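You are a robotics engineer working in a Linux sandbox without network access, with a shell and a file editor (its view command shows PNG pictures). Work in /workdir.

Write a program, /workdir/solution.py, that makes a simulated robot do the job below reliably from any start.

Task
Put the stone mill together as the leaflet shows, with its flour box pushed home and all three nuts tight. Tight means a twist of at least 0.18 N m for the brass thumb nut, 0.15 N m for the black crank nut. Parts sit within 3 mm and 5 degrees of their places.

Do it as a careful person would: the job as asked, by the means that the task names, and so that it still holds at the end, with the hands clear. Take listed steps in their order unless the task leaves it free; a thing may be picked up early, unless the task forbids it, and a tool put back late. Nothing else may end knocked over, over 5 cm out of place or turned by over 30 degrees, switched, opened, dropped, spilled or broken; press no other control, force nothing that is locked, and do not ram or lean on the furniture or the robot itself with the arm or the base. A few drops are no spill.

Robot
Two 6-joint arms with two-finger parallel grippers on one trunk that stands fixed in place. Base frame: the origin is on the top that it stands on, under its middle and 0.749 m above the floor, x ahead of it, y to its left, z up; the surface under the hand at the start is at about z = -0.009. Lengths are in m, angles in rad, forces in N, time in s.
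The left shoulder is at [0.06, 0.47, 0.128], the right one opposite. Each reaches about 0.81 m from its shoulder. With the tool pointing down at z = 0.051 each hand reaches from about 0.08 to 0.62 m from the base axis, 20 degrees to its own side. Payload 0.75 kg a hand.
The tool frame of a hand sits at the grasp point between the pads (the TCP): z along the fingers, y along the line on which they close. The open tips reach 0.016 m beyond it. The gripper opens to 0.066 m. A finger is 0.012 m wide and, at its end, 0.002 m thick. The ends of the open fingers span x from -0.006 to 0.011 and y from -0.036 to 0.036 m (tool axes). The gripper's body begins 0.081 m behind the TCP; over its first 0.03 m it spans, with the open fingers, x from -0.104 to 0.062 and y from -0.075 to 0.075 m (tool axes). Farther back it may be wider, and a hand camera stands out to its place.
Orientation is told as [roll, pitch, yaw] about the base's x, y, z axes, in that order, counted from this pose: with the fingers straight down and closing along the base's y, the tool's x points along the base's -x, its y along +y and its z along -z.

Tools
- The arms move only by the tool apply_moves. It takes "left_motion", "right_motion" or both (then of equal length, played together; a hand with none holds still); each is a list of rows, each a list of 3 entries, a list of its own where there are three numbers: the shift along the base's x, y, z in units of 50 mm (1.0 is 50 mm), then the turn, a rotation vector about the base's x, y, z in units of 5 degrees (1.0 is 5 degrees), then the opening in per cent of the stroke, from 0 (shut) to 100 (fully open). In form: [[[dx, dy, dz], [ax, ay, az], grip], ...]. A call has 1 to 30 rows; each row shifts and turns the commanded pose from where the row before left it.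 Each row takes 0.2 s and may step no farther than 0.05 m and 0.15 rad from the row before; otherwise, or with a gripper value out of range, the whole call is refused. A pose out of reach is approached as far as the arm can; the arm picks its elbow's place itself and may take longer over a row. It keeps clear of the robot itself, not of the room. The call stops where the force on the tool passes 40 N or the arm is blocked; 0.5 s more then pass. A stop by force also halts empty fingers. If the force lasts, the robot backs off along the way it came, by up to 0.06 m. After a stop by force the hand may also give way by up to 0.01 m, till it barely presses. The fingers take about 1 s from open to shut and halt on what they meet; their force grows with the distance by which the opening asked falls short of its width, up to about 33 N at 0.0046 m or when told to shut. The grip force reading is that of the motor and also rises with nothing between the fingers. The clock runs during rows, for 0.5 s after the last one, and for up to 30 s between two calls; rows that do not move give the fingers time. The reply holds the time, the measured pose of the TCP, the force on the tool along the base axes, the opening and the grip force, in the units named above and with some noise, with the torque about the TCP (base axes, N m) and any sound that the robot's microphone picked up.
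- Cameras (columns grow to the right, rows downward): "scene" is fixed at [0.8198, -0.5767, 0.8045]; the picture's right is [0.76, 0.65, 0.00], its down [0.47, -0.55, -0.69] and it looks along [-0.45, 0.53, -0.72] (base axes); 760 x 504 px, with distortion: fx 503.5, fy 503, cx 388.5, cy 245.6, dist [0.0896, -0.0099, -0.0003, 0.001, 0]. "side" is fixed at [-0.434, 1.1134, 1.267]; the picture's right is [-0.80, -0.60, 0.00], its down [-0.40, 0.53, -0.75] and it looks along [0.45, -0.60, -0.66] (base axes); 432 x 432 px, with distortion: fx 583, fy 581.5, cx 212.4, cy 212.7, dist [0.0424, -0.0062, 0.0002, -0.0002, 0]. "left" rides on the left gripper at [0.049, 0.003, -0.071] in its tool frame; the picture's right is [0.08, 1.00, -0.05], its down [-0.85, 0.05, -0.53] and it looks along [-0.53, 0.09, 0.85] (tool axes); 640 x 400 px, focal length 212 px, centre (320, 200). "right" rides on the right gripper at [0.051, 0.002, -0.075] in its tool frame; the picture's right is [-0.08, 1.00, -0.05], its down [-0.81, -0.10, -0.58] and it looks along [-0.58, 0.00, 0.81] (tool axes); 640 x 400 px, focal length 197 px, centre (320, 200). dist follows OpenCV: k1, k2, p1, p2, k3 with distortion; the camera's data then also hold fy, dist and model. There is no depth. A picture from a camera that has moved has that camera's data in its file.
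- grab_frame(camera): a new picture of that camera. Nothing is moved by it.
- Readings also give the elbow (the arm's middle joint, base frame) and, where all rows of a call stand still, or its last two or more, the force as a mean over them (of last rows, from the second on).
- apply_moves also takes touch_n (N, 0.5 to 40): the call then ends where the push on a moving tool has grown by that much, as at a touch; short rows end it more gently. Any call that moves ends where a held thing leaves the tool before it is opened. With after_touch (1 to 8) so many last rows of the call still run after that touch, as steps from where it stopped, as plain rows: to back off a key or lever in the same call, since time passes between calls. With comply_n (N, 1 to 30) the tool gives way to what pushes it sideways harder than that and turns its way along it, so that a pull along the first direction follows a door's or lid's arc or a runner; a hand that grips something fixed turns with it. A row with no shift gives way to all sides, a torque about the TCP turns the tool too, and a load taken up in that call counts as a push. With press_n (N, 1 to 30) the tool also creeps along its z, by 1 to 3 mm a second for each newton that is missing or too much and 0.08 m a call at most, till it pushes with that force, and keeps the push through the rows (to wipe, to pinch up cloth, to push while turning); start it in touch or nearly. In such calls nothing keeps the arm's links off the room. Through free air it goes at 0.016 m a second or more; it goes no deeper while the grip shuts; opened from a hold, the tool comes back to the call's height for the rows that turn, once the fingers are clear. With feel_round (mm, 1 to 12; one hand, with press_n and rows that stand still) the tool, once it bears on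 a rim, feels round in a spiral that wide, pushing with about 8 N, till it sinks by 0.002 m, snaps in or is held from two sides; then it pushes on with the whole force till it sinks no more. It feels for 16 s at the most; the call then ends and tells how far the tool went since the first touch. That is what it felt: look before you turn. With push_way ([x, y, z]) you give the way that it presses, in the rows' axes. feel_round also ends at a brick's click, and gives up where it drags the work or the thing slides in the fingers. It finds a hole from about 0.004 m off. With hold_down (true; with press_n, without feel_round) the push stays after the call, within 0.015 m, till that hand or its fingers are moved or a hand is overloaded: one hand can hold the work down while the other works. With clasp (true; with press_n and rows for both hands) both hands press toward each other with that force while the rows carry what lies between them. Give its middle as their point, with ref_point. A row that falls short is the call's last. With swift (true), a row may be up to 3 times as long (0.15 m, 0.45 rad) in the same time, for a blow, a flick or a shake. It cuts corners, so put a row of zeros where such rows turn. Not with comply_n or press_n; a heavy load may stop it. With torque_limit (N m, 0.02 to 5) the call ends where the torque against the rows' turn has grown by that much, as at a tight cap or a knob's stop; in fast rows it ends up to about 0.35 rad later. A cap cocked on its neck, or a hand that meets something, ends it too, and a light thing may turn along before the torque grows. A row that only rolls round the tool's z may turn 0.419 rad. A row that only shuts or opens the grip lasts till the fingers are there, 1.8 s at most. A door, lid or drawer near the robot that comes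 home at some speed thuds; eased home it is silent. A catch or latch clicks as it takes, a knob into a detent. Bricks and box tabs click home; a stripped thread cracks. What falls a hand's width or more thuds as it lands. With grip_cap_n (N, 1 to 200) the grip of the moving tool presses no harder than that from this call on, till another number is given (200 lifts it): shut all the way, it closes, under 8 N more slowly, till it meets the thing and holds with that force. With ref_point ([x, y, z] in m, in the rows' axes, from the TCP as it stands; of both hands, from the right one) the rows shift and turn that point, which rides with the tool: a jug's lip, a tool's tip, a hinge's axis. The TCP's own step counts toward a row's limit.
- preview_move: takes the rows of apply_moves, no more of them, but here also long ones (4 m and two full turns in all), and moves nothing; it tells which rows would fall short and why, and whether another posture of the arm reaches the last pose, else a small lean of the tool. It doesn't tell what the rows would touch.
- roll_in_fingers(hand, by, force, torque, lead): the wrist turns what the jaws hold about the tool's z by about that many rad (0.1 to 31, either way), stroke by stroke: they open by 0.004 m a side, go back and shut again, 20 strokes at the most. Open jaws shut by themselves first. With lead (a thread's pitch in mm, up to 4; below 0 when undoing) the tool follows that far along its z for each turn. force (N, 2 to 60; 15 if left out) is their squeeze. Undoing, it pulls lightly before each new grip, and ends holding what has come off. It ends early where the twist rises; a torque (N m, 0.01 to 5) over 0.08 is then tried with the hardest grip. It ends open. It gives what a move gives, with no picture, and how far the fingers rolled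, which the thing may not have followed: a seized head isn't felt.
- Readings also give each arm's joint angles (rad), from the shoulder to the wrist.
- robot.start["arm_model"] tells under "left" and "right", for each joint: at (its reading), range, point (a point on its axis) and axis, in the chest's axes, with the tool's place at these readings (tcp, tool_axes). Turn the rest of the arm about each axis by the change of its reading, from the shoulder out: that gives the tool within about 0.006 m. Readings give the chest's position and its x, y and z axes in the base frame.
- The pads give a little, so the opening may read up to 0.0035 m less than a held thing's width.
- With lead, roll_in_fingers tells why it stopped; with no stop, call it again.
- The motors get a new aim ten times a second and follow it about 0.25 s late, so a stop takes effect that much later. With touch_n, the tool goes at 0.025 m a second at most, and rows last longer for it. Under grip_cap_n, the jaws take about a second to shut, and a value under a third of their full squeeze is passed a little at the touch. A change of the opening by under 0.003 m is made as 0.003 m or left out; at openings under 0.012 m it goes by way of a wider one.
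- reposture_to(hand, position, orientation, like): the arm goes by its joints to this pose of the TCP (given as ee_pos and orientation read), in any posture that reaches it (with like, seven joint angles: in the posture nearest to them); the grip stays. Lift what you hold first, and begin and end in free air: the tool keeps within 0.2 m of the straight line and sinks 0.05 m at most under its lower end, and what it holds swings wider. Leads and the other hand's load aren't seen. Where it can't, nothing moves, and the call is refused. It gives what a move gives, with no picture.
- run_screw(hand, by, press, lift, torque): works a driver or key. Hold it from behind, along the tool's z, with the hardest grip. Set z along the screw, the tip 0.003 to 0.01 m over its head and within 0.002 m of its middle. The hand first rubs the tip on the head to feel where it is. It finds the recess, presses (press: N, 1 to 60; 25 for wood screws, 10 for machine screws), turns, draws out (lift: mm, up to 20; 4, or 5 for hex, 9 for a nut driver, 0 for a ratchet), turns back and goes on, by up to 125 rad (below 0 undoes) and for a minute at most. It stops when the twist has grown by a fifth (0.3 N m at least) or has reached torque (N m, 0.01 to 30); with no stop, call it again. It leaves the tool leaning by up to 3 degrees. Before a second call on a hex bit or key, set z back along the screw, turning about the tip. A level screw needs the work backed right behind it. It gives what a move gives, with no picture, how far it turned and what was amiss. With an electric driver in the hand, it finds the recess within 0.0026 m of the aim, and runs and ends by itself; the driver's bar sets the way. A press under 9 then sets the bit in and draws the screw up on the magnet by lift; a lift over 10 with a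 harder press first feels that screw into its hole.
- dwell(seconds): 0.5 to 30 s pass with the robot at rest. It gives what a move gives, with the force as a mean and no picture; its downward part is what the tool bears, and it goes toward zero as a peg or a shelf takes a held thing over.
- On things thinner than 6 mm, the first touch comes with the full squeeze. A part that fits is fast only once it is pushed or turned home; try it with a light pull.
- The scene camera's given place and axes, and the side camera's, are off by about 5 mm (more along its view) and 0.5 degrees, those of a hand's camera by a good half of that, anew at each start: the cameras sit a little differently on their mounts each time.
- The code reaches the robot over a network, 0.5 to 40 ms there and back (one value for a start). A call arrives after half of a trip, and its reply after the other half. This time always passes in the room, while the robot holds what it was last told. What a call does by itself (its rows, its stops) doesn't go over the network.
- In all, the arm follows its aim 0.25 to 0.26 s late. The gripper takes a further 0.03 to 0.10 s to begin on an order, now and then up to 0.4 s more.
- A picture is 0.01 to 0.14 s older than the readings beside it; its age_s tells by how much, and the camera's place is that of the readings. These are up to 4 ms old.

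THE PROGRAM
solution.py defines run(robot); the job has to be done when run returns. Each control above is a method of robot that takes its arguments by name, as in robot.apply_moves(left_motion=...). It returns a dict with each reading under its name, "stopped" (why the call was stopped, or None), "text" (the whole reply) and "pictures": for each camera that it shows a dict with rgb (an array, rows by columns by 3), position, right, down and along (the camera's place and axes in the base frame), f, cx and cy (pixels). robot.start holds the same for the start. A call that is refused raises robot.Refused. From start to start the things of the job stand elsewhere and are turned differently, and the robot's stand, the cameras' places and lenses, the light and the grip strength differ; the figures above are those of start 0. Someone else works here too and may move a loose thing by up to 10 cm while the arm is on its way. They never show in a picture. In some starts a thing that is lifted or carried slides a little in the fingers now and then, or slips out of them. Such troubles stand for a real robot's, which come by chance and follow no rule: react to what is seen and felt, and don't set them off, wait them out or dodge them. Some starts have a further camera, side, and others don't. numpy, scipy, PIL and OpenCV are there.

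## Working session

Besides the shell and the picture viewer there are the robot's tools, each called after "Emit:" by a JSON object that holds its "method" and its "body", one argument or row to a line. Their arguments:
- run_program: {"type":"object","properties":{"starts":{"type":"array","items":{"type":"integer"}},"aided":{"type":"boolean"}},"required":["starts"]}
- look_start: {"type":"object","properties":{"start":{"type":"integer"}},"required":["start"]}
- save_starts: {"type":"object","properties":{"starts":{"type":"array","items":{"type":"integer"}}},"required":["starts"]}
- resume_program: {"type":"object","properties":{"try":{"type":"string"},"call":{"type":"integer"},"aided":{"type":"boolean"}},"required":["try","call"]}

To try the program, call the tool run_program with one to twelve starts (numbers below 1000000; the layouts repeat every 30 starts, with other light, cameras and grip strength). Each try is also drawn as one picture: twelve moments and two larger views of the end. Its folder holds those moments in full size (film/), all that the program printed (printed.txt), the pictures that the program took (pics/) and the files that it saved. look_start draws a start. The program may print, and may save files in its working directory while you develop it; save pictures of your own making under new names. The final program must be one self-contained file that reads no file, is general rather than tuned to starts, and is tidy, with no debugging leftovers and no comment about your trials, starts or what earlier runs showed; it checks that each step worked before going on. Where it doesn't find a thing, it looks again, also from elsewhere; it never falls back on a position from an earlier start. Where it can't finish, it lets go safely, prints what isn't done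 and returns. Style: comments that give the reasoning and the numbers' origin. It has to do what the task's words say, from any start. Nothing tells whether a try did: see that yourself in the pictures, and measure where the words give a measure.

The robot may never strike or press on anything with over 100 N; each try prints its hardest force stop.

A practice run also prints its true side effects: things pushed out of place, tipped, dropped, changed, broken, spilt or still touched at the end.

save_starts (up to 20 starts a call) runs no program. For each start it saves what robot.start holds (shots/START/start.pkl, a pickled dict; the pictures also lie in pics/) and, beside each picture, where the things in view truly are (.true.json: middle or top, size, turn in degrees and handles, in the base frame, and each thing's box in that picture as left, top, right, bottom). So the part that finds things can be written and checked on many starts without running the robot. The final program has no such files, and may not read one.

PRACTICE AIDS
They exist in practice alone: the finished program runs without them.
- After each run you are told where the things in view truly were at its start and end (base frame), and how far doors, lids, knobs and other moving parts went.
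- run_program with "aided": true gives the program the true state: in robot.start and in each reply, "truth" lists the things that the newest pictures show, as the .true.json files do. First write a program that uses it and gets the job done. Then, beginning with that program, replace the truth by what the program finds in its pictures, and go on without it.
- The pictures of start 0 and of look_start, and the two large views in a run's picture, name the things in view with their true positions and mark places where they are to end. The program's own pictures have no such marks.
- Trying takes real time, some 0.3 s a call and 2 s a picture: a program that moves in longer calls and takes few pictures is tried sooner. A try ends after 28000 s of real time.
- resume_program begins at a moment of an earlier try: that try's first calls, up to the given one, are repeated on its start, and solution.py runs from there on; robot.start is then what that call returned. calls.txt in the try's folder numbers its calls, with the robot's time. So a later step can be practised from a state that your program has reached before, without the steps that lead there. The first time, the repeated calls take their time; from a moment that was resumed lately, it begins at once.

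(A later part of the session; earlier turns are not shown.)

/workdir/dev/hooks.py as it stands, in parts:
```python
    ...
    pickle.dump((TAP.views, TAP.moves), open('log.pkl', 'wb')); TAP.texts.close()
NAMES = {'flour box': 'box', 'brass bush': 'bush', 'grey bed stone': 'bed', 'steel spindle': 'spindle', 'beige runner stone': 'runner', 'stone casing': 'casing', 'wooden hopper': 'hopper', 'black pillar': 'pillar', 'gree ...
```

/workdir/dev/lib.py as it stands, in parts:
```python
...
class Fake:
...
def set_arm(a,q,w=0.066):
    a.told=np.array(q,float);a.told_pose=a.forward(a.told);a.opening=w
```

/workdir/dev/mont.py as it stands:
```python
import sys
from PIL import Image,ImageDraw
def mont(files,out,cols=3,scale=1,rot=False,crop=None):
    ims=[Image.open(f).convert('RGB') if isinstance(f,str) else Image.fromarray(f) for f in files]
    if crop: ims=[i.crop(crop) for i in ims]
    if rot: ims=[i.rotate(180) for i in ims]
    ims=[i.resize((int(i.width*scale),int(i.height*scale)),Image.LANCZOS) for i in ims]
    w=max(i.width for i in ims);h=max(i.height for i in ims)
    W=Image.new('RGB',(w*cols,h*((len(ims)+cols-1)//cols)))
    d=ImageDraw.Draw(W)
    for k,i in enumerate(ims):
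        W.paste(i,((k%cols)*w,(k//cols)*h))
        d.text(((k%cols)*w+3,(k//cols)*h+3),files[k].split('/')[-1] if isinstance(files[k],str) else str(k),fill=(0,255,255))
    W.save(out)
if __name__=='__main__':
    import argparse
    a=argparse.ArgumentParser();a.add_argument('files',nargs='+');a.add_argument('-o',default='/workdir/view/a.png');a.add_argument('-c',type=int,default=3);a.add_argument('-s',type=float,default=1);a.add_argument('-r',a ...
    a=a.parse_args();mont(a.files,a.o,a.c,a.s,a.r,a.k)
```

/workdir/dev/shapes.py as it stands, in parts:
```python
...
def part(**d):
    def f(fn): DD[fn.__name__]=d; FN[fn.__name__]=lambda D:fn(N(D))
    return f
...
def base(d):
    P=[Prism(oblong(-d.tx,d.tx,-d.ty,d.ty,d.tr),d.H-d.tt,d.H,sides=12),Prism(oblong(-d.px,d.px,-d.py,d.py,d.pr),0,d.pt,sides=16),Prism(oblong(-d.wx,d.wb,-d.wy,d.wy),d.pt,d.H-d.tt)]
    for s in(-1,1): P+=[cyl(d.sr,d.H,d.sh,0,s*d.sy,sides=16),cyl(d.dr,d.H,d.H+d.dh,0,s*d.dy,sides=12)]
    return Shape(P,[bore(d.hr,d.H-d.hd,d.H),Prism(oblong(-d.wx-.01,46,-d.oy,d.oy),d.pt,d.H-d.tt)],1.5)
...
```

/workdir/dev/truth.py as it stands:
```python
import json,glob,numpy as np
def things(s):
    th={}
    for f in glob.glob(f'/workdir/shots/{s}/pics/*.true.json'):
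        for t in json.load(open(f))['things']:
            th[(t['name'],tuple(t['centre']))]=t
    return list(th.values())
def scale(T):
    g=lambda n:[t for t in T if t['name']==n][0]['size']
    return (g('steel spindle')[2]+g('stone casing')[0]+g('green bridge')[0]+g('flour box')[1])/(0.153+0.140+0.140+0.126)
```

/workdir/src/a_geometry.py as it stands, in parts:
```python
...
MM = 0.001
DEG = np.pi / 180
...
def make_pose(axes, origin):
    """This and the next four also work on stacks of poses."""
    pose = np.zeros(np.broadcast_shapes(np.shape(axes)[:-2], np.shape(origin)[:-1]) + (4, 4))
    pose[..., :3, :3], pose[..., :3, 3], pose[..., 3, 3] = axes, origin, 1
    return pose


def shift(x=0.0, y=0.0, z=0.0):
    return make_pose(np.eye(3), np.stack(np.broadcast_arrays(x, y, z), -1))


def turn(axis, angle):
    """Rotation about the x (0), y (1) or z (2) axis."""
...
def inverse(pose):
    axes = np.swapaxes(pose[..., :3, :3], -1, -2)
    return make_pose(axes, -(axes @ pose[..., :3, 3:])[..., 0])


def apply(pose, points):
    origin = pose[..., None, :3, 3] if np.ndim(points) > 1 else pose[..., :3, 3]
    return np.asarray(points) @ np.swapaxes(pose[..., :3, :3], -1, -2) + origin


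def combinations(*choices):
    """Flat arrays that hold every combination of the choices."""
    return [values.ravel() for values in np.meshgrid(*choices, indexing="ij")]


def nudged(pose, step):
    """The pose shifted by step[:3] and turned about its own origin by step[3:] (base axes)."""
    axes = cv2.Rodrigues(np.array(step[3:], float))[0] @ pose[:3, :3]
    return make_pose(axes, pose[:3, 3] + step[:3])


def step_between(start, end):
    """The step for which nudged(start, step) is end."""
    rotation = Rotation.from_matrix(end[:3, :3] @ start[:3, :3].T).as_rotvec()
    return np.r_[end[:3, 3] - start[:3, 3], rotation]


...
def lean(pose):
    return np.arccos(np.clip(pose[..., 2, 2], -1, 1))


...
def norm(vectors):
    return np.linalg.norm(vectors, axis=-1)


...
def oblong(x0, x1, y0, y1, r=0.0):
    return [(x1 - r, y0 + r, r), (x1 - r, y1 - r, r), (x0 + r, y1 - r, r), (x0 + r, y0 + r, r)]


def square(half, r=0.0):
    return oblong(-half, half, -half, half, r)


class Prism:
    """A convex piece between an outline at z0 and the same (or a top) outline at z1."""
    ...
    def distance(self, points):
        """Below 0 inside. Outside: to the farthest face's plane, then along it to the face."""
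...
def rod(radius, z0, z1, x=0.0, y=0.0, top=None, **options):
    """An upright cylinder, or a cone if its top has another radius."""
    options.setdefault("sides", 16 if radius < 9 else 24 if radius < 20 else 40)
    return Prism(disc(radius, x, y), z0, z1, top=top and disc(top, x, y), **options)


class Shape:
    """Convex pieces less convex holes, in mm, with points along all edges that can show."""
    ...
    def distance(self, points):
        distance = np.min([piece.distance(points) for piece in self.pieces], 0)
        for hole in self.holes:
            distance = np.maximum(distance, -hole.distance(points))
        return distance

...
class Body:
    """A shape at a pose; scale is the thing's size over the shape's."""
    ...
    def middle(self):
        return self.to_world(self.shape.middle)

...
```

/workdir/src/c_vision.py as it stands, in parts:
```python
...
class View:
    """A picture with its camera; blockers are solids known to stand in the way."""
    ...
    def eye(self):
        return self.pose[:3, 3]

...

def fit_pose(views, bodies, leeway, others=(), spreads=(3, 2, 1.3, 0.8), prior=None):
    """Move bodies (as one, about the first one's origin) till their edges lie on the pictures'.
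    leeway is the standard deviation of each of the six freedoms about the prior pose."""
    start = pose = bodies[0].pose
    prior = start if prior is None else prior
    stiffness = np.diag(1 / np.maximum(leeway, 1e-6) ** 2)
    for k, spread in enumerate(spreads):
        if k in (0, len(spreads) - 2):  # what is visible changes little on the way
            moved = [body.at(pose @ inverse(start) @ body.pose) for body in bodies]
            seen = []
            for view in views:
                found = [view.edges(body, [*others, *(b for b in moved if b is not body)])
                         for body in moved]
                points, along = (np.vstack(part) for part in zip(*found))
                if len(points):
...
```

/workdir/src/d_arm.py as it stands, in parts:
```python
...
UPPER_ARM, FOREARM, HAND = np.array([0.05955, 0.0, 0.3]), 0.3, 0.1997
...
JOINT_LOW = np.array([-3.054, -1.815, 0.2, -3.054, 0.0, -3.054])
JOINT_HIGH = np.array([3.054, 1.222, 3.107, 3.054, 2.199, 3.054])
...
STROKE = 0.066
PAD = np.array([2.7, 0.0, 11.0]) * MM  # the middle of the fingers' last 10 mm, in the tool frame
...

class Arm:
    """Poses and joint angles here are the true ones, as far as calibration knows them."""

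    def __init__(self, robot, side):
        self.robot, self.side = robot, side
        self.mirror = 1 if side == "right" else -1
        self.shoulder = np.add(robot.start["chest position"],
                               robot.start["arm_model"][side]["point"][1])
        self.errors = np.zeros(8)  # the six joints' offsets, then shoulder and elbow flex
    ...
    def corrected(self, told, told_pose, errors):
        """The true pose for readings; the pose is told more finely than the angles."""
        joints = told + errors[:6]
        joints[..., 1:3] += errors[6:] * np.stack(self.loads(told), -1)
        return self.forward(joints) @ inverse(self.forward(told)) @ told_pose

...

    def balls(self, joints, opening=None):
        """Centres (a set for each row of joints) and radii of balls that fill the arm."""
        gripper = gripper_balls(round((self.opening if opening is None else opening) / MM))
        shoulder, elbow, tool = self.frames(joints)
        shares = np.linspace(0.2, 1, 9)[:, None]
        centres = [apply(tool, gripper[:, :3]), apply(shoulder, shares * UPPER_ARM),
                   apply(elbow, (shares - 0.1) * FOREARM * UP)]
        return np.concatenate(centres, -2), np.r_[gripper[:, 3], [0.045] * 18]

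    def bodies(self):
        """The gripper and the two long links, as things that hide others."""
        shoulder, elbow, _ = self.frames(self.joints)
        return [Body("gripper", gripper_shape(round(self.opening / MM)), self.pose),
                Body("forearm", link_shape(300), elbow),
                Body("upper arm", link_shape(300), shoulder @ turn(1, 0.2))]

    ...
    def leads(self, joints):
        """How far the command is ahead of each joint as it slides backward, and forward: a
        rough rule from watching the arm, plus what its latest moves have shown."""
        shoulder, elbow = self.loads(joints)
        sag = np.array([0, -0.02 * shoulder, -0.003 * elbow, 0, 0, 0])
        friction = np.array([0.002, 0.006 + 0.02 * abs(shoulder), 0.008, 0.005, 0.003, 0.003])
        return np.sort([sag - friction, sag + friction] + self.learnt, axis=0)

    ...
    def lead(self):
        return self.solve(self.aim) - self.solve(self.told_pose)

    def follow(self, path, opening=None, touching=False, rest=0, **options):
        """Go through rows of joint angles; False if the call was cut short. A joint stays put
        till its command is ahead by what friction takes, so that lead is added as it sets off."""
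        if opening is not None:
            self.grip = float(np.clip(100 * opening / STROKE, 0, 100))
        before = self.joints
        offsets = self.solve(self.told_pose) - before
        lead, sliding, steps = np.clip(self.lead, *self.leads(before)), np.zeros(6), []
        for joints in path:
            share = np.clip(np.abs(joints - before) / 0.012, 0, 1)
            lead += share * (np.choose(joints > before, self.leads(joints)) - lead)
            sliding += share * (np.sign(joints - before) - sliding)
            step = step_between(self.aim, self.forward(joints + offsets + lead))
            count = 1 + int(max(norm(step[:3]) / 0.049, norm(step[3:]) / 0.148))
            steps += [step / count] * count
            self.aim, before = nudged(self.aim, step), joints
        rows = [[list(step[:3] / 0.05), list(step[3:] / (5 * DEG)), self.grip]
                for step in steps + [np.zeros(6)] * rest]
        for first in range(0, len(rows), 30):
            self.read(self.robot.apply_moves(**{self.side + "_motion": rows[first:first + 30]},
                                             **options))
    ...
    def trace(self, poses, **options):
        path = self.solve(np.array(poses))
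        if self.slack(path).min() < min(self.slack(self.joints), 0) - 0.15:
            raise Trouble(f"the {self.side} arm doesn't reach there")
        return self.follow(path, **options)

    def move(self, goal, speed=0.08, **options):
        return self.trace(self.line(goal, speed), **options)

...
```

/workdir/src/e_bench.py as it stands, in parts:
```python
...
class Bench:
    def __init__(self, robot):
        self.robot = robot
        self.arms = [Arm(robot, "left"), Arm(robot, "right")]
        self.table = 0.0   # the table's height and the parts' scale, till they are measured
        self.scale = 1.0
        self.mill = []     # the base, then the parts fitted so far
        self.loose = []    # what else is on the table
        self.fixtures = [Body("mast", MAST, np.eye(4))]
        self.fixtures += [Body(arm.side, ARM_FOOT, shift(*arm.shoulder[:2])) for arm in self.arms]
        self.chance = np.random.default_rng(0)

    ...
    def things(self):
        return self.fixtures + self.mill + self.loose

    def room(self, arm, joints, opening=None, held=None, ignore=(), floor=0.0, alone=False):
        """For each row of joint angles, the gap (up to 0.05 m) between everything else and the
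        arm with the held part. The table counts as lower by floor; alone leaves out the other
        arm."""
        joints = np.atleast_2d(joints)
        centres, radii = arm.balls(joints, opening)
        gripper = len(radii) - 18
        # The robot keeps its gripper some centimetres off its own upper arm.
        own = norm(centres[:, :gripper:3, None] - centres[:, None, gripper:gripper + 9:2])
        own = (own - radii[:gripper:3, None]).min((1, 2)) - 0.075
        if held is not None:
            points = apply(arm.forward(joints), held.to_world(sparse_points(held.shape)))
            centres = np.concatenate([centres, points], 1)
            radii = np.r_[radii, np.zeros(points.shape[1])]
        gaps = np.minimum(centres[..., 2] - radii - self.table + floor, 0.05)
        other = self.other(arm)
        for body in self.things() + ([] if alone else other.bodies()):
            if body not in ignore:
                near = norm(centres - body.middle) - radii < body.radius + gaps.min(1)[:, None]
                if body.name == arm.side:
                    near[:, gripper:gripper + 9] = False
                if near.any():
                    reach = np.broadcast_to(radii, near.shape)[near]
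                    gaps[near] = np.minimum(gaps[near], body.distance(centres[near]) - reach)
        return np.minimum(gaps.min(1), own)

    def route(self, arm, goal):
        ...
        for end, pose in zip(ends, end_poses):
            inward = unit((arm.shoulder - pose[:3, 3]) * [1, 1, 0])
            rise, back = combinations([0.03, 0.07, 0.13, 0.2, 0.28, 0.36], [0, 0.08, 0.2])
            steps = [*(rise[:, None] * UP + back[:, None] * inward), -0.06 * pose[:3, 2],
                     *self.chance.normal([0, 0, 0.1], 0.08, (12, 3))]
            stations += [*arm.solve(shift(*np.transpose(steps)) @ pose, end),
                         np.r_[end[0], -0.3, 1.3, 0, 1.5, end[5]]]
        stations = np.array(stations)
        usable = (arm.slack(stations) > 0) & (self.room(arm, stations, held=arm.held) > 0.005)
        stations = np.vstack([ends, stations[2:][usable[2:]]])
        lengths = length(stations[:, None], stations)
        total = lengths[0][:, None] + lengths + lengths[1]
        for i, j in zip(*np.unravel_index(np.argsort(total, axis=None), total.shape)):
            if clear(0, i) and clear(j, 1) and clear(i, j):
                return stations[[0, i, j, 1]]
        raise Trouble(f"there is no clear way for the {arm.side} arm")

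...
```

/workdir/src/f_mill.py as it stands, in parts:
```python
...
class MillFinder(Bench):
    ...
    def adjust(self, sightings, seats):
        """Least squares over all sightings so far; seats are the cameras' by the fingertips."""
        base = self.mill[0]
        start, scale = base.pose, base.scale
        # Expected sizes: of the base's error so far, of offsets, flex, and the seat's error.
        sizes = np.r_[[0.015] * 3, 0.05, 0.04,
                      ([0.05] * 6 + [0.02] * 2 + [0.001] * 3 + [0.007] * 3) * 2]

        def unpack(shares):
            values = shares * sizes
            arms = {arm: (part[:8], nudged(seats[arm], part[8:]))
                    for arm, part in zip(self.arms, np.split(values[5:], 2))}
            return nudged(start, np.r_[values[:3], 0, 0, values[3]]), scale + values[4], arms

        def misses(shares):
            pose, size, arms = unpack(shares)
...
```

```bash
cd /workdir && cat > dev/errmodel2.py <<'E'
from lib import *
O=pickle.load(open('dev/partobs.pkl','rb'))
names=['j1','j2','j3','j4','j5','j6','f2','f3','mx','my','mz','ma','mb','mc','bx','by','bz','ba','bb','f5','zoom','ps']
sig=np.array([.05]*6+[.02]*2+[.001]*3+[.007]*3+[.005]*3+[.01]*2+[.02,.01,.01])
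for s in (6,12,4):
  for side in('left','right'):
    a=Arm(Fake(s),side);obs=[o for o in O if o[0]==s and o[2]['side']==side]
    W=[np.linalg.cholesky(np.linalg.inv(np.linalg.inv(o[5]+np.eye(6)*[1,1,1,1e4,1e4,1e3])[:3,:3]+np.eye(3)*.0004**2)).T for o in obs]
    for free in (range(14),range(17),range(19),list(range(14))+[19],list(range(14))+[20],range(22)):
        free=list(free)
        def res(x,raw=False):
            v=np.zeros(22);v[free]=x*sig[free];R=[]
            for o,w in zip(obs,W):
                r=o[2];e=v[:8].copy();q=r['told'];e[4]+=v[19]*np.sin(q[1]+q[2]+q[4])
                T=a.corrected(q,r['told_pose'],e);T=shift(*a.shoulder)@nudged(np.eye(4),np.r_[v[14:19],0])@shift(*-a.shoulder)@T
                T[:3,3]+=v[21]*(T[:3,3]-a.shoulder)
                seen=(inverse(r['pose'])@o[4])[:3,3]*(1+v[20]);d=apply(T@nudged(r['mount'],v[8:14]),seen)-o[3][:3,3]
                m=w@d;R.append(d if raw else m/(1+m@m/10)**.35)
            return np.array(R) if raw else np.concatenate(R+[x])
        r=least_squares(res,np.zeros(len(free)));v=r.x*sig[free]*1000
        print(s,side,len(obs),len(free),'cost %.1f'%r.cost,np.median(abs(res(r.x,True)),0)*1500,' '.join('%s %.1f'%(names[k],x) for k,x in zip(free,v) if k>=14 or k in(6,7)))
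E
python dev/errmodel2.py
```

```text
6 left 23 14 cost 181.3 [2.37 4.53 1.47] f2 26.6 f3 7.2
6 left 23 17 cost 105.7 [1.04 0.96 1.38] f2 4.5 f3 -1.6 bx -8.3 by 0.4 bz 0.6
6 left 23 19 cost 93.6 [0.82 0.67 0.64] f2 -1.4 f3 -5.1 bx -9.4 by -0.5 bz 1.2 ba 7.3 bb -3.2
6 left 23 15 cost 181.0 [2.44 4.56 1.41] f2 26.2 f3 8.2 f5 2.8
6 left 23 15 cost 181.3 [2.37 4.55 1.47] f2 26.6 f3 7.2 zoom -0.3
6 left 23 22 cost 88.4 [0.75 0.41 0.85] f2 -8.1 f3 -8.2 bx -9.7 by -0.3 bz 4.7 ba 7.5 bb -4.4 f5 6.4 zoom 14.5 ps -1.5
6 right 26 14 cost 98.6 [0.79 1.   0.96] f2 -2.8 f3 -0.9
6 right 26 17 cost 85.4 [0.53 0.64 0.87] f2 -4.0 f3 3.9 bx 2.1 by 0.5 bz 0.5
6 right 26 19 cost 73.6 [0.5  0.59 0.74] f2 0.6 f3 1.1 bx 3.1 by -0.1 bz -0.7 ba 2.1 bb 8.2
6 right 26 15 cost 98.5 [0.81 1.   0.95] f2 -3.1 f3 -0.9 f5 -0.4
6 right 26 15 cost 93.3 [0.87 0.99 0.79] f2 0.3 f3 -2.9 zoom 14.2
6 right 26 22 cost 65.5 [0.7  0.58 0.62] f2 1.9 f3 -3.8 bx 3.5 by -0.2 bz -0.5 ba 2.7 bb 8.5 f5 1.0 zoom 14.0 ps -3.3
12 left 30 14 cost 182.1 [2.88 1.72 1.24] f2 -3.8 f3 16.3
12 left 30 17 cost 75.6 [0.55 0.39 0.88] f2 2.8 f3 2.4 bx -4.5 by 0.6 bz -0.1
12 left 30 19 cost 68.3 [0.48 0.39 0.49] f2 1.4 f3 1.9 bx -5.2 by 0.6 bz 0.1 ba -0.1 bb -5.2
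12 left 30 15 cost 181.5 [2.93 1.79 1.17] f2 -1.6 f3 15.4 f5 2.4
12 left 30 15 cost 181.8 [2.92 1.77 1.23] f2 -3.4 f3 16.2 zoom 3.5
12 left 30 22 cost 64.2 [0.42 0.34 0.66] f2 -3.9 f3 1.6 bx -4.9 by 0.5 bz 1.0 ba 0.9 bb -3.2 f5 -1.1 zoom 8.5 ps -2.3
12 right 20 14 cost 145.4 [2.92 3.56 1.29] f2 -5.8 f3 -10.7
12 right 20 17 cost 80.2 [1.59 0.45 0.98] f2 -7.9 f3 -0.8 bx -9.4 by 4.1 bz 1.5
12 right 20 19 cost 79.9 [1.49 0.47 1.09] f2 -9.9 f3 -0.3 bx -9.7 by 4.1 bz 1.9 ba 0.9 bb -2.4
12 right 20 15 cost 143.8 [2.3  4.08 1.11] f2 -4.1 f3 -3.8 f5 7.6
12 right 20 15 cost 144.6 [2.64 3.69 1.11] f2 -6.5 f3 -11.7 zoom -6.0
12 right 20 22 cost 69.1 [0.63 0.7  1.12] f2 -12.5 f3 -4.6 bx -11.4 by 4.5 bz 6.3 ba -4.3 bb -3.3 f5 8.9 zoom 17.4 ps 0.0
4 left 24 14 cost 243.4 [4.32 4.08 1.53] f2 14.9 f3 56.7
4 left 24 17 cost 83.4 [0.55 0.81 1.07] f2 -2.1 f3 -2.8 bx -11.4 by 2.1 bz -1.5
4 left 24 19 cost 82.7 [0.54 0.76 0.96] f2 -3.0 f3 -1.8 bx -11.9 by 2.3 bz -1.2 ba -1.3 bb -4.2
4 left 24 15 cost 243.2 [4.37 3.97 1.43] f2 15.8 f3 56.5 f5 2.7
4 left 24 15 cost 238.1 [2.99 4.78 1.51] f2 8.8 f3 70.2 zoom -22.9
4 left 24 22 cost 76.6 [0.58 0.76 0.73] f2 -7.0 f3 -5.6 bx -12.6 by 2.0 bz 1.1 ba -0.8 bb -5.9 f5 7.5 zoom 5.6 ps -0.7
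4 right 24 14 cost 109.8 [1.12 1.12 1.44] f2 6.9 f3 5.7
4 right 24 17 cost 86.8 [0.3  0.7  0.94] f2 1.1 f3 0.7 bx -1.7 by -2.2 bz 0.0
4 right 24 19 cost 64.7 [0.38 0.67 0.32] f2 -1.1 f3 4.1 bx -3.3 by -2.1 bz 0.7 ba 3.0 bb -12.3
4 right 24 15 cost 109.5 [1.22 1.19 1.36] f2 8.4 f3 5.2 f5 1.4
4 right 24 15 cost 109.6 [1.1  1.17 1.52] f2 6.6 f3 5.8 zoom -2.3
4 right 24 22 cost 64.0 [0.4  0.63 0.35] f2 -2.0 f3 4.0 bx -3.5 by -2.2 bz 1.1 ba 4.5 bb -13.3 f5 0.7 zoom 4.6 ps -0.5
```

```bash
cd /workdir && cat > src/b_parts.py <<'E'


# ======================================================================================
# The mill's parts and the leaflet's order
# ======================================================================================
# Sizes are in mm, measured by fitting these solids to close pictures. A mill is some percent
# larger or smaller as a whole; that scale is measured on its base.

MAST = Shape([rod(52, -10, 25), rod(25, 25, 900)], spacing=100)
ARM_FOOT = Shape([Prism(square(100), -10, 12), rod(70, 12, 75), rod(55, 75, 165)], spacing=100)
LEAFLET = Shape([Prism(oblong(-210, 210, -96, 96), 0, 265, top=oblong(-210, 210, 40, 96))], spacing=20)


def bore(radius, z0, z1, x=0.0, y=0.0, top=None):
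    return rod(radius, z0 - 0.01, z1 + 0.01, x, y, top)


def pair(make, radius, z0, z1, y):
    return [make(radius, z0, z1, 0, -y), make(radius, z0, z1, 0, y)]


# The mill's frame: under the middle of the base, the studs along y, the box's opening at -x.
FRONT, DECK, STUD, STUD_TOP = -51.3, 65.0, 56.0, 167.0
BASE = Shape([Prism(oblong(-53.8, 53.8, -75.4, 75.4, 4.5), 49.4, DECK, sides=12),
              Prism(oblong(-56.8, 56.8, -99, 99, 8.3), 0, 7.5, sides=16),
              Prism(oblong(FRONT, -FRONT, -73.2, 73.2), 7.5, 49.4),
              *pair(rod, 3.8, DECK, STUD_TOP, STUD), *pair(rod, 2.35, DECK, DECK + 6.7, 20)],
             [bore(10.2, DECK - 10, DECK), Prism(oblong(FRONT - 0.01, 46, -41.1, 41.1), 7.5, 49.4)],
             spacing=1.5)
KNOB = shift(z=22) @ turn(1, -np.pi / 2)
SHAPES = {
    "box": Shape([Prism(oblong(0, 92, -40, 40), 0, 38.5), Prism(oblong(-8, 0, -47, 47), 0, 40),
                  rod(3, 8, 20, frame=KNOB), rod(8.7, 20, 30.3, frame=KNOB)],
                 [Prism(oblong(4.2, 87.8, -35.8, 35.8), 4.8, 38.51)], spacing=1.5),
    "bush": Shape([rod(10, 0, 22.1), rod(10, 22.1, 24, top=9.2)],
                  [bore(5.2, 4, 22.4), bore(5.2, 22.4, 24, top=6.8)]),
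    "bed": Shape([rod(29, 0, 16)], [bore(10.55, 0, 16), *pair(bore, 3.25, 0, 16, 20)]),
    "spindle": Shape([rod(4.9, 0, 22), Prism(square(5.2), 22, 43), rod(4.9, 43, 129),
                      Prism(square(3.35), 129, 141), rod(2.8, 141, 148.4)], spacing=0.7),
    "runner": Shape([rod(29, 0, 19)],
                    [Prism(square(5.6), -0.01, 19.01), *pair(bore, 3.65, 0, 19, 13.5)]),
    "casing": Shape([rod(39.8, 0, 44), Prism([(0, -STUD, 12), (0, STUD, 12)], 0, 44)],
                    [bore(33.1, 0, 44), *pair(bore, 4.65, 0, 44, STUD)]),
    "hopper": Shape([rod(37.2, 7.5, 43, top=42), rod(30.1, 0, 7.5)],
                    [bore(35.2, 21.3, 43, top=36.8), rod(16.9, 2.5, 21.3, top=35.2, sides=40),
                     rod(16.9, -0.01, 2.51, sides=40)]),
    "pillar": Shape([rod(10, 0, 44)], [bore(5.1, 0, 44)]),
    "bridge": Shape([Prism([(0, -STUD, 11.8), (0, 0, 14), (0, STUD, 11.8), (0, 0, 14)], 0, 10)],
                    [bore(5.75, 0, 10), *pair(bore, 4.85, 0, 10, STUD)]),
    "thumb nut": Shape([rod(12.7, 4, 15), rod(8.3, 0, 4)], [bore(4.2, 0, 15)]),
    "crank": Shape([Prism([(0, 0, 12), (78, 0, 9)], 0, 12), rod(5.85, 12, 31, 78, top=11.4, sides=24),
                    rod(11.4, 31, 46, 78, top=12), rod(12, 46, 52, 78, top=8)],
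                   [Prism(square(3.7), -0.01, 12.01)]),
    "crank nut": Shape([rod(12.5, 3.5, 15), rod(12.5, 15, 18.5, top=11), rod(7.5, 0, 3.5)],
                       [bore(3.2, 0, 12)]),
    "block": Shape([Prism(square(30, 4), 0, 26, sides=12)], [bore(5.6, 4, 26)], spacing=1.5),
}
# How many equal looks a part has in a full turn; 24 stands for round.
LOOKS = {"box": 1, "crank": 1, "bed": 2, "casing": 2, "bridge": 2, "runner": 2, "spindle": 4,
         "block": 4, "bush": 24, "hopper": 24, "pillar": 24, "thumb nut": 24, "crank nut": 24}
TURNING = ("spindle", "runner", "crank", "crank nut")

# Ways to hold a part: the pads' middle, the width between them, the turns of that hold about
# the part's axis (at 0 the fingers close along the part's y), and the lean of the wall held.
ROUND, FULL_TURN = range(0, 180, 15), range(0, 360, 15)
HOLDS = {
    "box": [((0, 1.9, 29), 12.2, [90], 0)],
    "bush": [((0, 0, 19), 20, ROUND, 0)],
    "bed": [((0, 0, 9), 58, ROUND, 0)],
    "spindle": [((0, 0, 115), 9.8, ROUND, 0)],
    "runner": [((0, 0, 11), 58, ROUND, 0)],
    "casing": [((0, 36.45, 41), 6.7, [90, 270], 0)],
    "hopper": [((0, 38.4, 33), 4.6, FULL_TURN, -6)],
    "pillar": [((0, 0, 35), 20, ROUND, 0)],
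    "bridge": [((0, 0, 7), 28, [90], 0)],
    "thumb nut": [((0, 0, 10), 26, ROUND, 0)],
    "crank": [((28, 0, 7.5), 22, [0], 0)],
    "crank nut": [((0, 0, 11), 25, ROUND, 0)],
}


class Seat:
    """A part's place in the mill's frame. Its gates are the heights over that place at which
    it meets something that it has to slide over or into."""

    def __init__(self, name, place, gates, yaw=0.0):
        self.name, self.place, self.gates, self.yaw = name, place, gates, yaw


SEATS = [Seat("box", (FRONT, 0, 7.5), []), Seat("bush", (0, 0, 55), [10]),
         Seat("bed", (0, 0, DECK), [14, 6.7]), Seat("spindle", (0, 0, 59), [21]),
         Seat("runner", (0, 0, 81), [126.4, 107, 21]), Seat("casing", (0, 0, DECK), [143, 102]),
         Seat("hopper", (0, 0, 101.5), [106, 7.5]),
         Seat("pillar", (0, -STUD, 109), [58]), Seat("pillar", (0, STUD, 109), [58]),
         Seat("bridge", (0, 0, 153), [54.4, 35, 14]),
         Seat("thumb nut", (0, -STUD, 163), [4]), Seat("thumb nut", (0, STUD, 163), [4]),
         Seat("crank", (0, 0, 188), [19.4, 12], -np.pi / 2), Seat("crank nut", (0, 0, 200), [7.4])]
E
python - <<'E'
import re
s=open('src/d_arm.py').read()
a=s.index('class Arm:');b=s.index('    def balls(self')
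new='''def chain(joints):
    """The frames of shoulder, elbow and tool, from the shoulder's place."""
    q = np.moveaxis(joints, -1, 0)
    shoulder = turn(2, q[0]) @ turn(1, q[1])
    elbow = shoulder @ shift(*UPPER_ARM) @ turn(1, q[2])
    wrist = elbow @ shift(z=FOREARM) @ turn(2, q[3]) @ turn(1, q[4]) @ turn(2, q[5])
    return np.array([shoulder, elbow, wrist @ shift(z=HAND)])


def unchain(poses):
    """Joint angles for tool poses from the shoulder; out of reach, the elbow is stretched."""
    wrist = apply(poses, [0, 0, -HAND])
    upper, kink = norm(UPPER_ARM), np.arctan2(UPPER_ARM[0], UPPER_ARM[2])
    bend = np.arccos(np.clip((norm(wrist) ** 2 - upper ** 2 - FOREARM ** 2)
                             / (2 * upper * FOREARM), -1, 1))
    swing = np.arctan2(wrist[..., 1], wrist[..., 0])
    reach = (np.arctan2(norm(wrist[..., :2]), wrist[..., 2])
             - np.arctan2(FOREARM * np.sin(bend), upper + FOREARM * np.cos(bend)))
    rest = inverse(turn(2, swing) @ turn(1, reach + bend)) @ poses
    return np.stack([swing, reach - kink, bend + kink, np.arctan2(rest[..., 1, 2], rest[..., 0, 2]),
                     lean(rest), np.arctan2(rest[..., 2, 1], -rest[..., 2, 0])], -1)


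def slack(joints):
    """How far the joint that is nearest to its limit may still go."""
    return np.minimum(joints - JOINT_LOW, JOINT_HIGH - joints).min(-1)


def loads(joints):
    """The weight's moment on shoulder and elbow, as a share of that of the level arm."""
    elbow = np.sin(joints[..., 1] + joints[..., 2])
    return 0.6 * np.sin(joints[..., 1] + 0.2) + 0.4 * elbow, elbow


class Arm:
    """Poses and joint angles here are the true ones, as far as calibration knows them; what
    the robot reads is called told."""

    def __init__(self, robot, side):
        self.robot, self.side = robot, side
        self.mirror = 1 if side == "right" else -1
        self.shoulder = np.add(robot.start["chest position"],
                               robot.start["arm_model"][side]["point"][1])
        # The six joints' offsets, shoulder and elbow flex, the shoulder's shift and its tilt.
        self.errors = np.zeros(13)
        self.local = np.eye(4)     # what the latest look at the mill showed to be left over
        self.grip = 100.0
        self.held = None           # a Body whose pose is given in the tool frame
        self.read(robot.start)
        self.mount = inverse(self.told_pose) @ View(robot.start["pictures"][side]).pose
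        self.aim = self.told_pose  # the commanded pose, from which rows count
        self.learnt = np.zeros((2, 6))  # see leads()

    def read(self, reply):
        side, mirror = self.side, self.mirror
        axes = Rotation.from_euler("xyz", reply[side + "_orientation"]).as_matrix() * [-1, 1, -1]
        self.told_pose = make_pose(axes, reply[side + "_ee_pos"])
        self.told = np.delete(reply[side + "_joint angles"], 2) * [mirror, 1, 1, mirror, 1, mirror]
        self.opening = reply[side + "_grip_width"]
        self.reply = reply

    def root(self, errors):
        return nudged(shift(*self.shoulder), np.r_[errors[8:], 0])

    def frames(self, joints):
        return self.local @ self.root(self.errors) @ chain(joints)

    def forward(self, joints):
        return self.frames(joints)[2]

    def solve(self, poses):
        return unchain(inverse(self.local @ self.root(self.errors)) @ poses)

    def solve_told(self, pose):
        return unchain(shift(*-self.shoulder) @ pose)

    def corrected(self, told, told_pose, errors):
        """The true pose for readings; the pose is told more finely than the angles."""
        joints = told + errors[:6]
        joints[1:3] += errors[6:8] * loads(told)
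        return (self.root(errors) @ chain(joints)[2]
                @ inverse(shift(*self.shoulder) @ chain(told)[2]) @ told_pose)

    @property
    def pose(self):
        return self.local @ self.corrected(self.told, self.told_pose, self.errors)

    @property
    def joints(self):
        return self.solve(self.pose)

'''
s=s[:a]+new+s[b:]
s=s.replace('self.loads(','loads(').replace('self.slack(','slack(')
s=s.replace('return self.solve(self.aim) - self.solve(self.told_pose)','return self.solve_told(self.aim) - self.solve_told(self.told_pose)')
s=s.replace('offsets = self.solve(self.told_pose) - before','offsets = self.solve_told(self.told_pose) - before')
s=s.replace('step = step_between(self.aim, self.forward(joints + offsets + lead))','step = step_between(self.aim, shift(*self.shoulder) @ chain(joints + offsets + lead)[2])')
open('src/d_arm.py','w').write(s)
s=open('src/e_bench.py').read()
s=s.replace('arm.slack(','slack(')
s=s.replace('''        self.loose = []    # what else is on the table
''','''        self.loose = []    # what else is on the table
        self.unseen = []   # room to keep out of till it has been looked at
''').replace('for body in self.things() + ([] if alone','for body in self.things() + self.unseen + ([] if alone')
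open('src/e_bench.py','w').write(s)
s=open('src/f_mill.py').read()
s=s.replace('''        # Expected sizes: of the base's error so far, of offsets, flex, and the seat's error.
        sizes = np.r_[[0.015] * 3, 0.05, 0.04,
                      ([0.05] * 6 + [0.02] * 2 + [0.001] * 3 + [0.007] * 3) * 2]
''','''        # Expected sizes: of the base's error so far; then of Arm.errors and the seat's error.
        of_arm = [0.05] * 6 + [0.005] * 2 + [0.008, 0.003, 0.0015, 0.007, 0.007]
        sizes = np.r_[[0.015] * 3, 0.05, 0.04, (of_arm + [0.001] * 3 + [0.007] * 3) * 2]
''').replace('(part[:8], nudged(seats[arm], part[8:]))','(part[:13], nudged(seats[arm], part[13:]))')
open('src/f_mill.py','w').write(s)
s=open('src/c_vision.py').read()
s=s.replace('''spreads=(3, 2, 1.3, 0.8), prior=None):
    """Move bodies (as one, about the first one's origin) till their edges lie on the pictures'.
    leeway is the standard deviation of each of the six freedoms about the prior pose."""
    start = pose = bodies[0].pose
    prior = start if prior is None else prior
    stiffness = np.diag(1 / np.maximum(leeway, 1e-6) ** 2)
''','''spreads=(3, 2, 1.3, 0.8), prior=None, pivot=None):
    """Move bodies (as one) till their edges lie on the pictures'. leeway is the standard
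    deviation of three shifts, and of three turns about the pivot, from the first one's prior."""
    start = pose = bodies[0].pose
    prior = start if prior is None else prior
    freedoms = np.eye(6)
    if pivot is not None:
        freedoms[:3, 3:] = np.cross(prior[:3, 3] - pivot, np.eye(3)).T
    stiffness = freedoms.T @ np.diag(1 / np.maximum(leeway, 1e-6) ** 2) @ freedoms
''')
open('src/c_vision.py','w').write(s)
E
sed -i "s/'brass thumb nut': 'thumb', 'black crank nut': 'cap'/'brass thumb nut': 'thumb nut', 'black crank nut': 'crank nut'/" dev/hooks.py; grep -n "mill" start0/pics/000_scene.json | head; python - <<'E'
import json,glob
for f in glob.glob('/workdir/shots/0/pics/*scene.true.json'):
    d=json.load(open(f));print(d.keys());print([t for t in d['things'] if 'box' in t['name'] or 'crank' in t['name']])
E
grep -n "reposture\|roll_in" -r runs/*/calls.txt | head -5
```

```text
dict_keys(['time_s', 'things'])
[{'name': 'flour box', 'centre': [0.604, 0.006, 0.011], 'size': [0.097, 0.126, 0.041], 'yaw': -133.0, 'tilt': 0, 'foot_top_z': [-0.009, 0.032], 'box': [467, 285, 530, 349]}, {'name': 'orange crank', 'centre': [0.531, -0.348, 0.018], 'size': [0.105, 0.025, 0.054], 'yaw': 5.0, 'tilt': 0, 'foot_top_z': [-0.009, 0.044], 'box': [318, 405, 371, 450]}, {'name': 'black crank nut', 'centre': [0.311, 0.251, 0.0], 'size': [0.026, 0.026, 0.019], 'yaw': 162.0, 'tilt': 0, 'foot_top_z': [-0.009, 0.01], 'box': [444, 187, 454, 199]}]
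runs/007_start0/calls.txt:111:111 167.2 s reposture_to
runs/007_start0/calls.txt:112:112 168.0 s reposture_to
runs/007_start0/calls.txt:113:113 168.7 s reposture_to
runs/007_start0/calls.txt:114:114 169.4 s reposture_to
runs/007_start0/calls.txt:115:115 170.2 s reposture_to
```

```bash
cd /workdir && cat > src/h_plans.py <<'E'


# ======================================================================================
# Choosing the arm, the hold and, where one move won't do, a place to set a part down
# ======================================================================================

TAKE_SPARE, DROP_SPARE = 0.016, 0.010  # the fingers' opening beyond a part's width
HOVER = 0.03                           # how far over its first gate a carried part arrives


def grasps(part):
    """All tool poses (in the part's frame) that hold it, and the width of each hold."""
    poses, widths = [], []
    for point, width, turns, slant in HOLDS[part.name]:
        about, flip, tilt = np.radians(combinations(turns, [0, 180], range(-70, 71, 10)))
        poses += [*turn(2, about) @ shift(*np.multiply(point, part.scale * MM))
                  @ turn(0, slant * DEG) @ turn(2, flip) @ turn(1, np.pi + tilt) @ shift(*-PAD)]
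        widths += [width * part.scale * MM] * len(about)
    return np.array(poses), np.array(widths)


def alike(name, pose):
    """All poses in which a part looks as it does in this one."""
    return pose @ turn(2, np.arange(LOOKS[name]) * 2 * np.pi / LOOKS[name])


class Plan:
    def __init__(self, cost=np.inf, arm=None, grasp=None, width=None, goal=None):
        self.cost, self.arm, self.grasp, self.width, self.goal = cost, arm, grasp, width, goal


class Planner(MillFinder):
    def in_mill(self, place, yaw=0.0):
        return self.mill[0].pose @ shift(*np.multiply(place, self.scale * MM)) @ turn(2, yaw)

    def strain(self, arm, tools, rise):
        """What it costs to work at tool poses and up to rise over them: infinite out of reach;
        high for a leaning tool, a joint near its limit, or a long reach (a soft, sticky arm)."""
        joints = arm.solve(tools)
        least = np.minimum(slack(joints), slack(arm.solve(shift(z=rise) @ tools)))
        cost = lean(tools) ** 2 + 2 * loads(joints)[0] + 2 * np.exp(-np.abs(least) / 0.12)
        return np.where(least > 0.03, cost, np.inf)

    def effort(self, arm, tools, openings, rise, part):
        """The strain, and more where the open gripper has little room beside other things."""
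        cost = self.strain(arm, tools, rise)
        openings = np.broadcast_to(np.minimum(openings, STROKE), cost.shape)
        for opening, height in itertools.product(np.unique(openings), np.arange(0, rise, 0.03)):
            chosen = np.isfinite(cost) & (openings == opening)
            if chosen.any():
                poses, back = np.unique(tools[chosen].round(5), axis=0, return_inverse=True)
                room = self.room(arm, arm.solve(shift(z=height) @ poses), opening, ignore=[part],
                                 floor=0.005, alone=True)[back.ravel()]
                cost[chosen] += np.where(room > 0.002, 2 * np.exp(-np.abs(room) / 0.005), np.inf)
        return cost

    def lift_height(self, part):
        """The spindle has to come out of its block first."""
        return 0.06 if part.name == "spindle" else 0.045

    def plan(self, part, goals, rise, now=None):
        """The cheapest way to bring a part (from the pose now) to one of the goals in one move."""
        holds, widths = grasps(part)
        now, best = part.pose if now is None else now, Plan()
        for arm in self.arms:
            take = self.effort(arm, now @ holds, widths + TAKE_SPARE, self.lift_height(part), part)
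            able = np.flatnonzero(np.isfinite(take))
            if len(able):
                cost = take[able] / 2 + self.effort(arm, goals[:, None] @ holds[able],
                                                    widths[able] + DROP_SPARE, rise, part)
                goal, k = np.unravel_index(cost.argmin(), cost.shape)
                if cost.min() < best.cost:
                    best = Plan(cost.min(), arm, holds[able[k]], widths[able[k]], goals[goal])
        return best

    def lane(self):
        """The room that the box needs in front of the mill."""
        return Body("lane", LANE, self.mill[0].pose, self.scale)

    def free_places(self, part):
        """Upright poses for a part between the arms, two fingers' width from all else."""
        x, y, z = combinations(np.arange(0.12, 0.55, 0.035), np.arange(-0.42, 0.43, 0.035),
                               [self.table + 0.005])
        others = [body for body in self.things() if body is not part] + [self.lane()]
        room = np.min([body.distance(np.c_[x, y, z]) for body in others], 0)
        width = norm((part.shape.corners - part.shape.middle)[:, :2]).max() * part.scale * MM
        free = room > width + 0.025
        yaws = np.radians(range(0, 360 // LOOKS[part.name], 15 if LOOKS[part.name] > 1 else 20))
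        return (shift(x[free], y[free], self.table)[:, None] @ turn(2, yaws)
                @ shift(*-part.shape.middle[:2] * part.scale * MM)).reshape(-1, 4, 4)

    def plan_by_table(self, part, goals, rise):
        """A move to a free place from which the goals are reached; its cost is that of both."""
        holds, widths = grasps(part)
        places, lift = self.free_places(part), self.lift_height(part)
        there, onward = [], []
        for arm in self.arms:
            take = self.effort(arm, part.pose @ holds, widths + TAKE_SPARE, lift, part)
            put = self.effort(arm, goals[:, None] @ holds, widths + DROP_SPARE, rise, part).min(0)
            for costs, known in ((there, take / 2), (onward, put)):
                few = np.argsort(known)[:40]
                between = self.strain(arm, places[:, None] @ holds[few], lift)
                costs.append((known[few] + between / 2).min(1))
        rough, best = np.min(there, 0) + np.min(onward, 0), Plan()
        for _ in range(12):
            if not len(rough) or rough.min() >= best.cost - 1:
                break
            place = places[rough.argmin()]
            rough[norm(places[:, :3, 3] - place[:3, 3]) < 0.05] = np.inf
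            first = self.plan(part, alike(part.name, place), lift)
            first.cost = first.cost / 2 + self.plan(part, goals, rise, place).cost
            best = min(best, first, key=lambda plan: plan.cost)
        return best
E
cat >> src/b_parts.py <<'E'
LANE = Shape([Prism(oblong(FRONT - 150, FRONT, -58, 58), 0, 60)], spacing=100)
E
cat >> dev/lib.py <<'E'
TN={'flour box':'box','brass bush':'bush','grey bed stone':'bed','steel spindle':'spindle','beige runner stone':'runner','stone casing':'casing','wooden hopper':'hopper','black pillar':'pillar','green bridge':'bridge','orange crank':'crank','brass thumb nut':'thumb nut','black crank nut':'crank nut','spindle block':'block'}
def true_bodies(T,sc):
    out=[]
    for t in T:
        P=shift(*t['centre'][:2],t['foot_top_z'][0])@turn(2,t['yaw']*DEG)
        if t['name']=='leaflet': out.append(Body('leaflet',LEAFLET,P,t['size'][0]/.420))
        elif t['name'] in TN:
            n=TN[t['name']];S=SHAPES[n]
            if n in('casing','bridge','box','bed'):P=P@turn(2,np.pi/2)
            out.append(Body(n,S,P@shift(*(-S.middle[:2]*sc*MM)),sc))
    return out
def layout(cls,s):
    J=cls(Fake(s));T=truth.things(s);J.scale=truth.scale(T)*1.031;J.loose=true_bodies(T,J.scale);J.table=min(b.pose[2,3] for b in J.loose)
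    P=pickle.load(open('/workdir/dev/mills.pkl','rb'))[s];P=(P[0] if isinstance(P,(tuple,list)) else P).copy();P[2,3]=J.table
    if P[0,0]<0:P=P@turn(2,np.pi)
    J.mill=[Body('base',BASE,P,J.scale)]
    for a in J.arms:set_arm(a,[0,-.55,1.7,0,1.7,0])
    return J
E
python -c "
import pickle;m=pickle.load(open('dev/mills.pkl','rb'));print(type(m),m[0])"
cat > dev/plantest.py <<'E'
from lib import *
for s in map(int,sys.argv[1:]):
    J=layout(Planner,s);t=time.time();o=[]
    for seat in SEATS:
        C=[b for b in J.loose if b.name==seat.name]
        P=J.in_mill(seat.place,seat.yaw)
        if C:
            part=C[0];G=alike(seat.name,P@shift(-.06) if seat.name=='box' else P);rise=max(seat.gates+[10])*MM*J.scale+HOVER
            p=J.plan(part,G,rise);r=''
            if p.cost>6:
                p2=J.plan_by_table(part,G,rise)
                if p2.cost<p.cost: p=J.plan(part,G,rise,p2.goal);r='R%.0f'%p2.cost
            o.append('%s %s%s%.1f/%d'%(seat.name[:3],r,p.arm.side[0],p.cost,lean(p.grasp@turn(0,np.pi))/DEG*np.sign(p.grasp[2,0])) if p.arm else seat.name+' NONE')
            J.loose.remove(part)
        J.mill.append(Body(seat.name,SHAPES[seat.name],P,J.scale))
    print(s,'%.0fs'%(time.time()-t),' | '.join(o),flush=True)
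E
sed -i 's/cost = lean(tools) \*\* 2 + 2/cost = (np.pi - lean(tools)) ** 2 + 2/' src/h_plans.py; python dev/plantest.py 0 1 2
```

```text
<class 'dict'> [[ 0.99883112 -0.04833622  0.          0.37370059]
 [ 0.04833622  0.99883112  0.          0.0588838 ]
 [ 0.          0.          1.         -0.009     ]
 [ 0.          0.          0.          1.        ]]
0 5s box NONE | bus r5.6/-59 | bed r4.8/40 | spi r3.1/-40 | run l4.7/-59 | casing NONE | hop l3.2/40 | pil l4.0/-29 | pil l2.4/9 | bri r4.0/40 | thu r3.0/-29 | thu l2.8/9 | cra r4.7/29 | cra l2.7/-20
1 7s box l2.7/-10 | bus r3.6/9 | bed r3.4/9 | spi r2.5/-29 | run r4.5/40 | casing NONE | hop r2.7/40 | pil R4r2.8/-20 | pil r3.5/-29 | bri r3.0/-20 | thu r2.7/9 | thu r3.7/29 | cra r2.4/9 | cra r2.8/-20
2 5s box l2.8/-20 | bus r3.6/9 | bed r3.4/0 | spi r1.9/-20 | run r4.8/-59 | casing NONE | hop r2.8/40 | pil r3.3/40 | pil l3.3/29 | bri r2.6/-10 | thu r2.4/9 | thu r2.8/9 | cra r2.0/0 | cra r2.3/9
```

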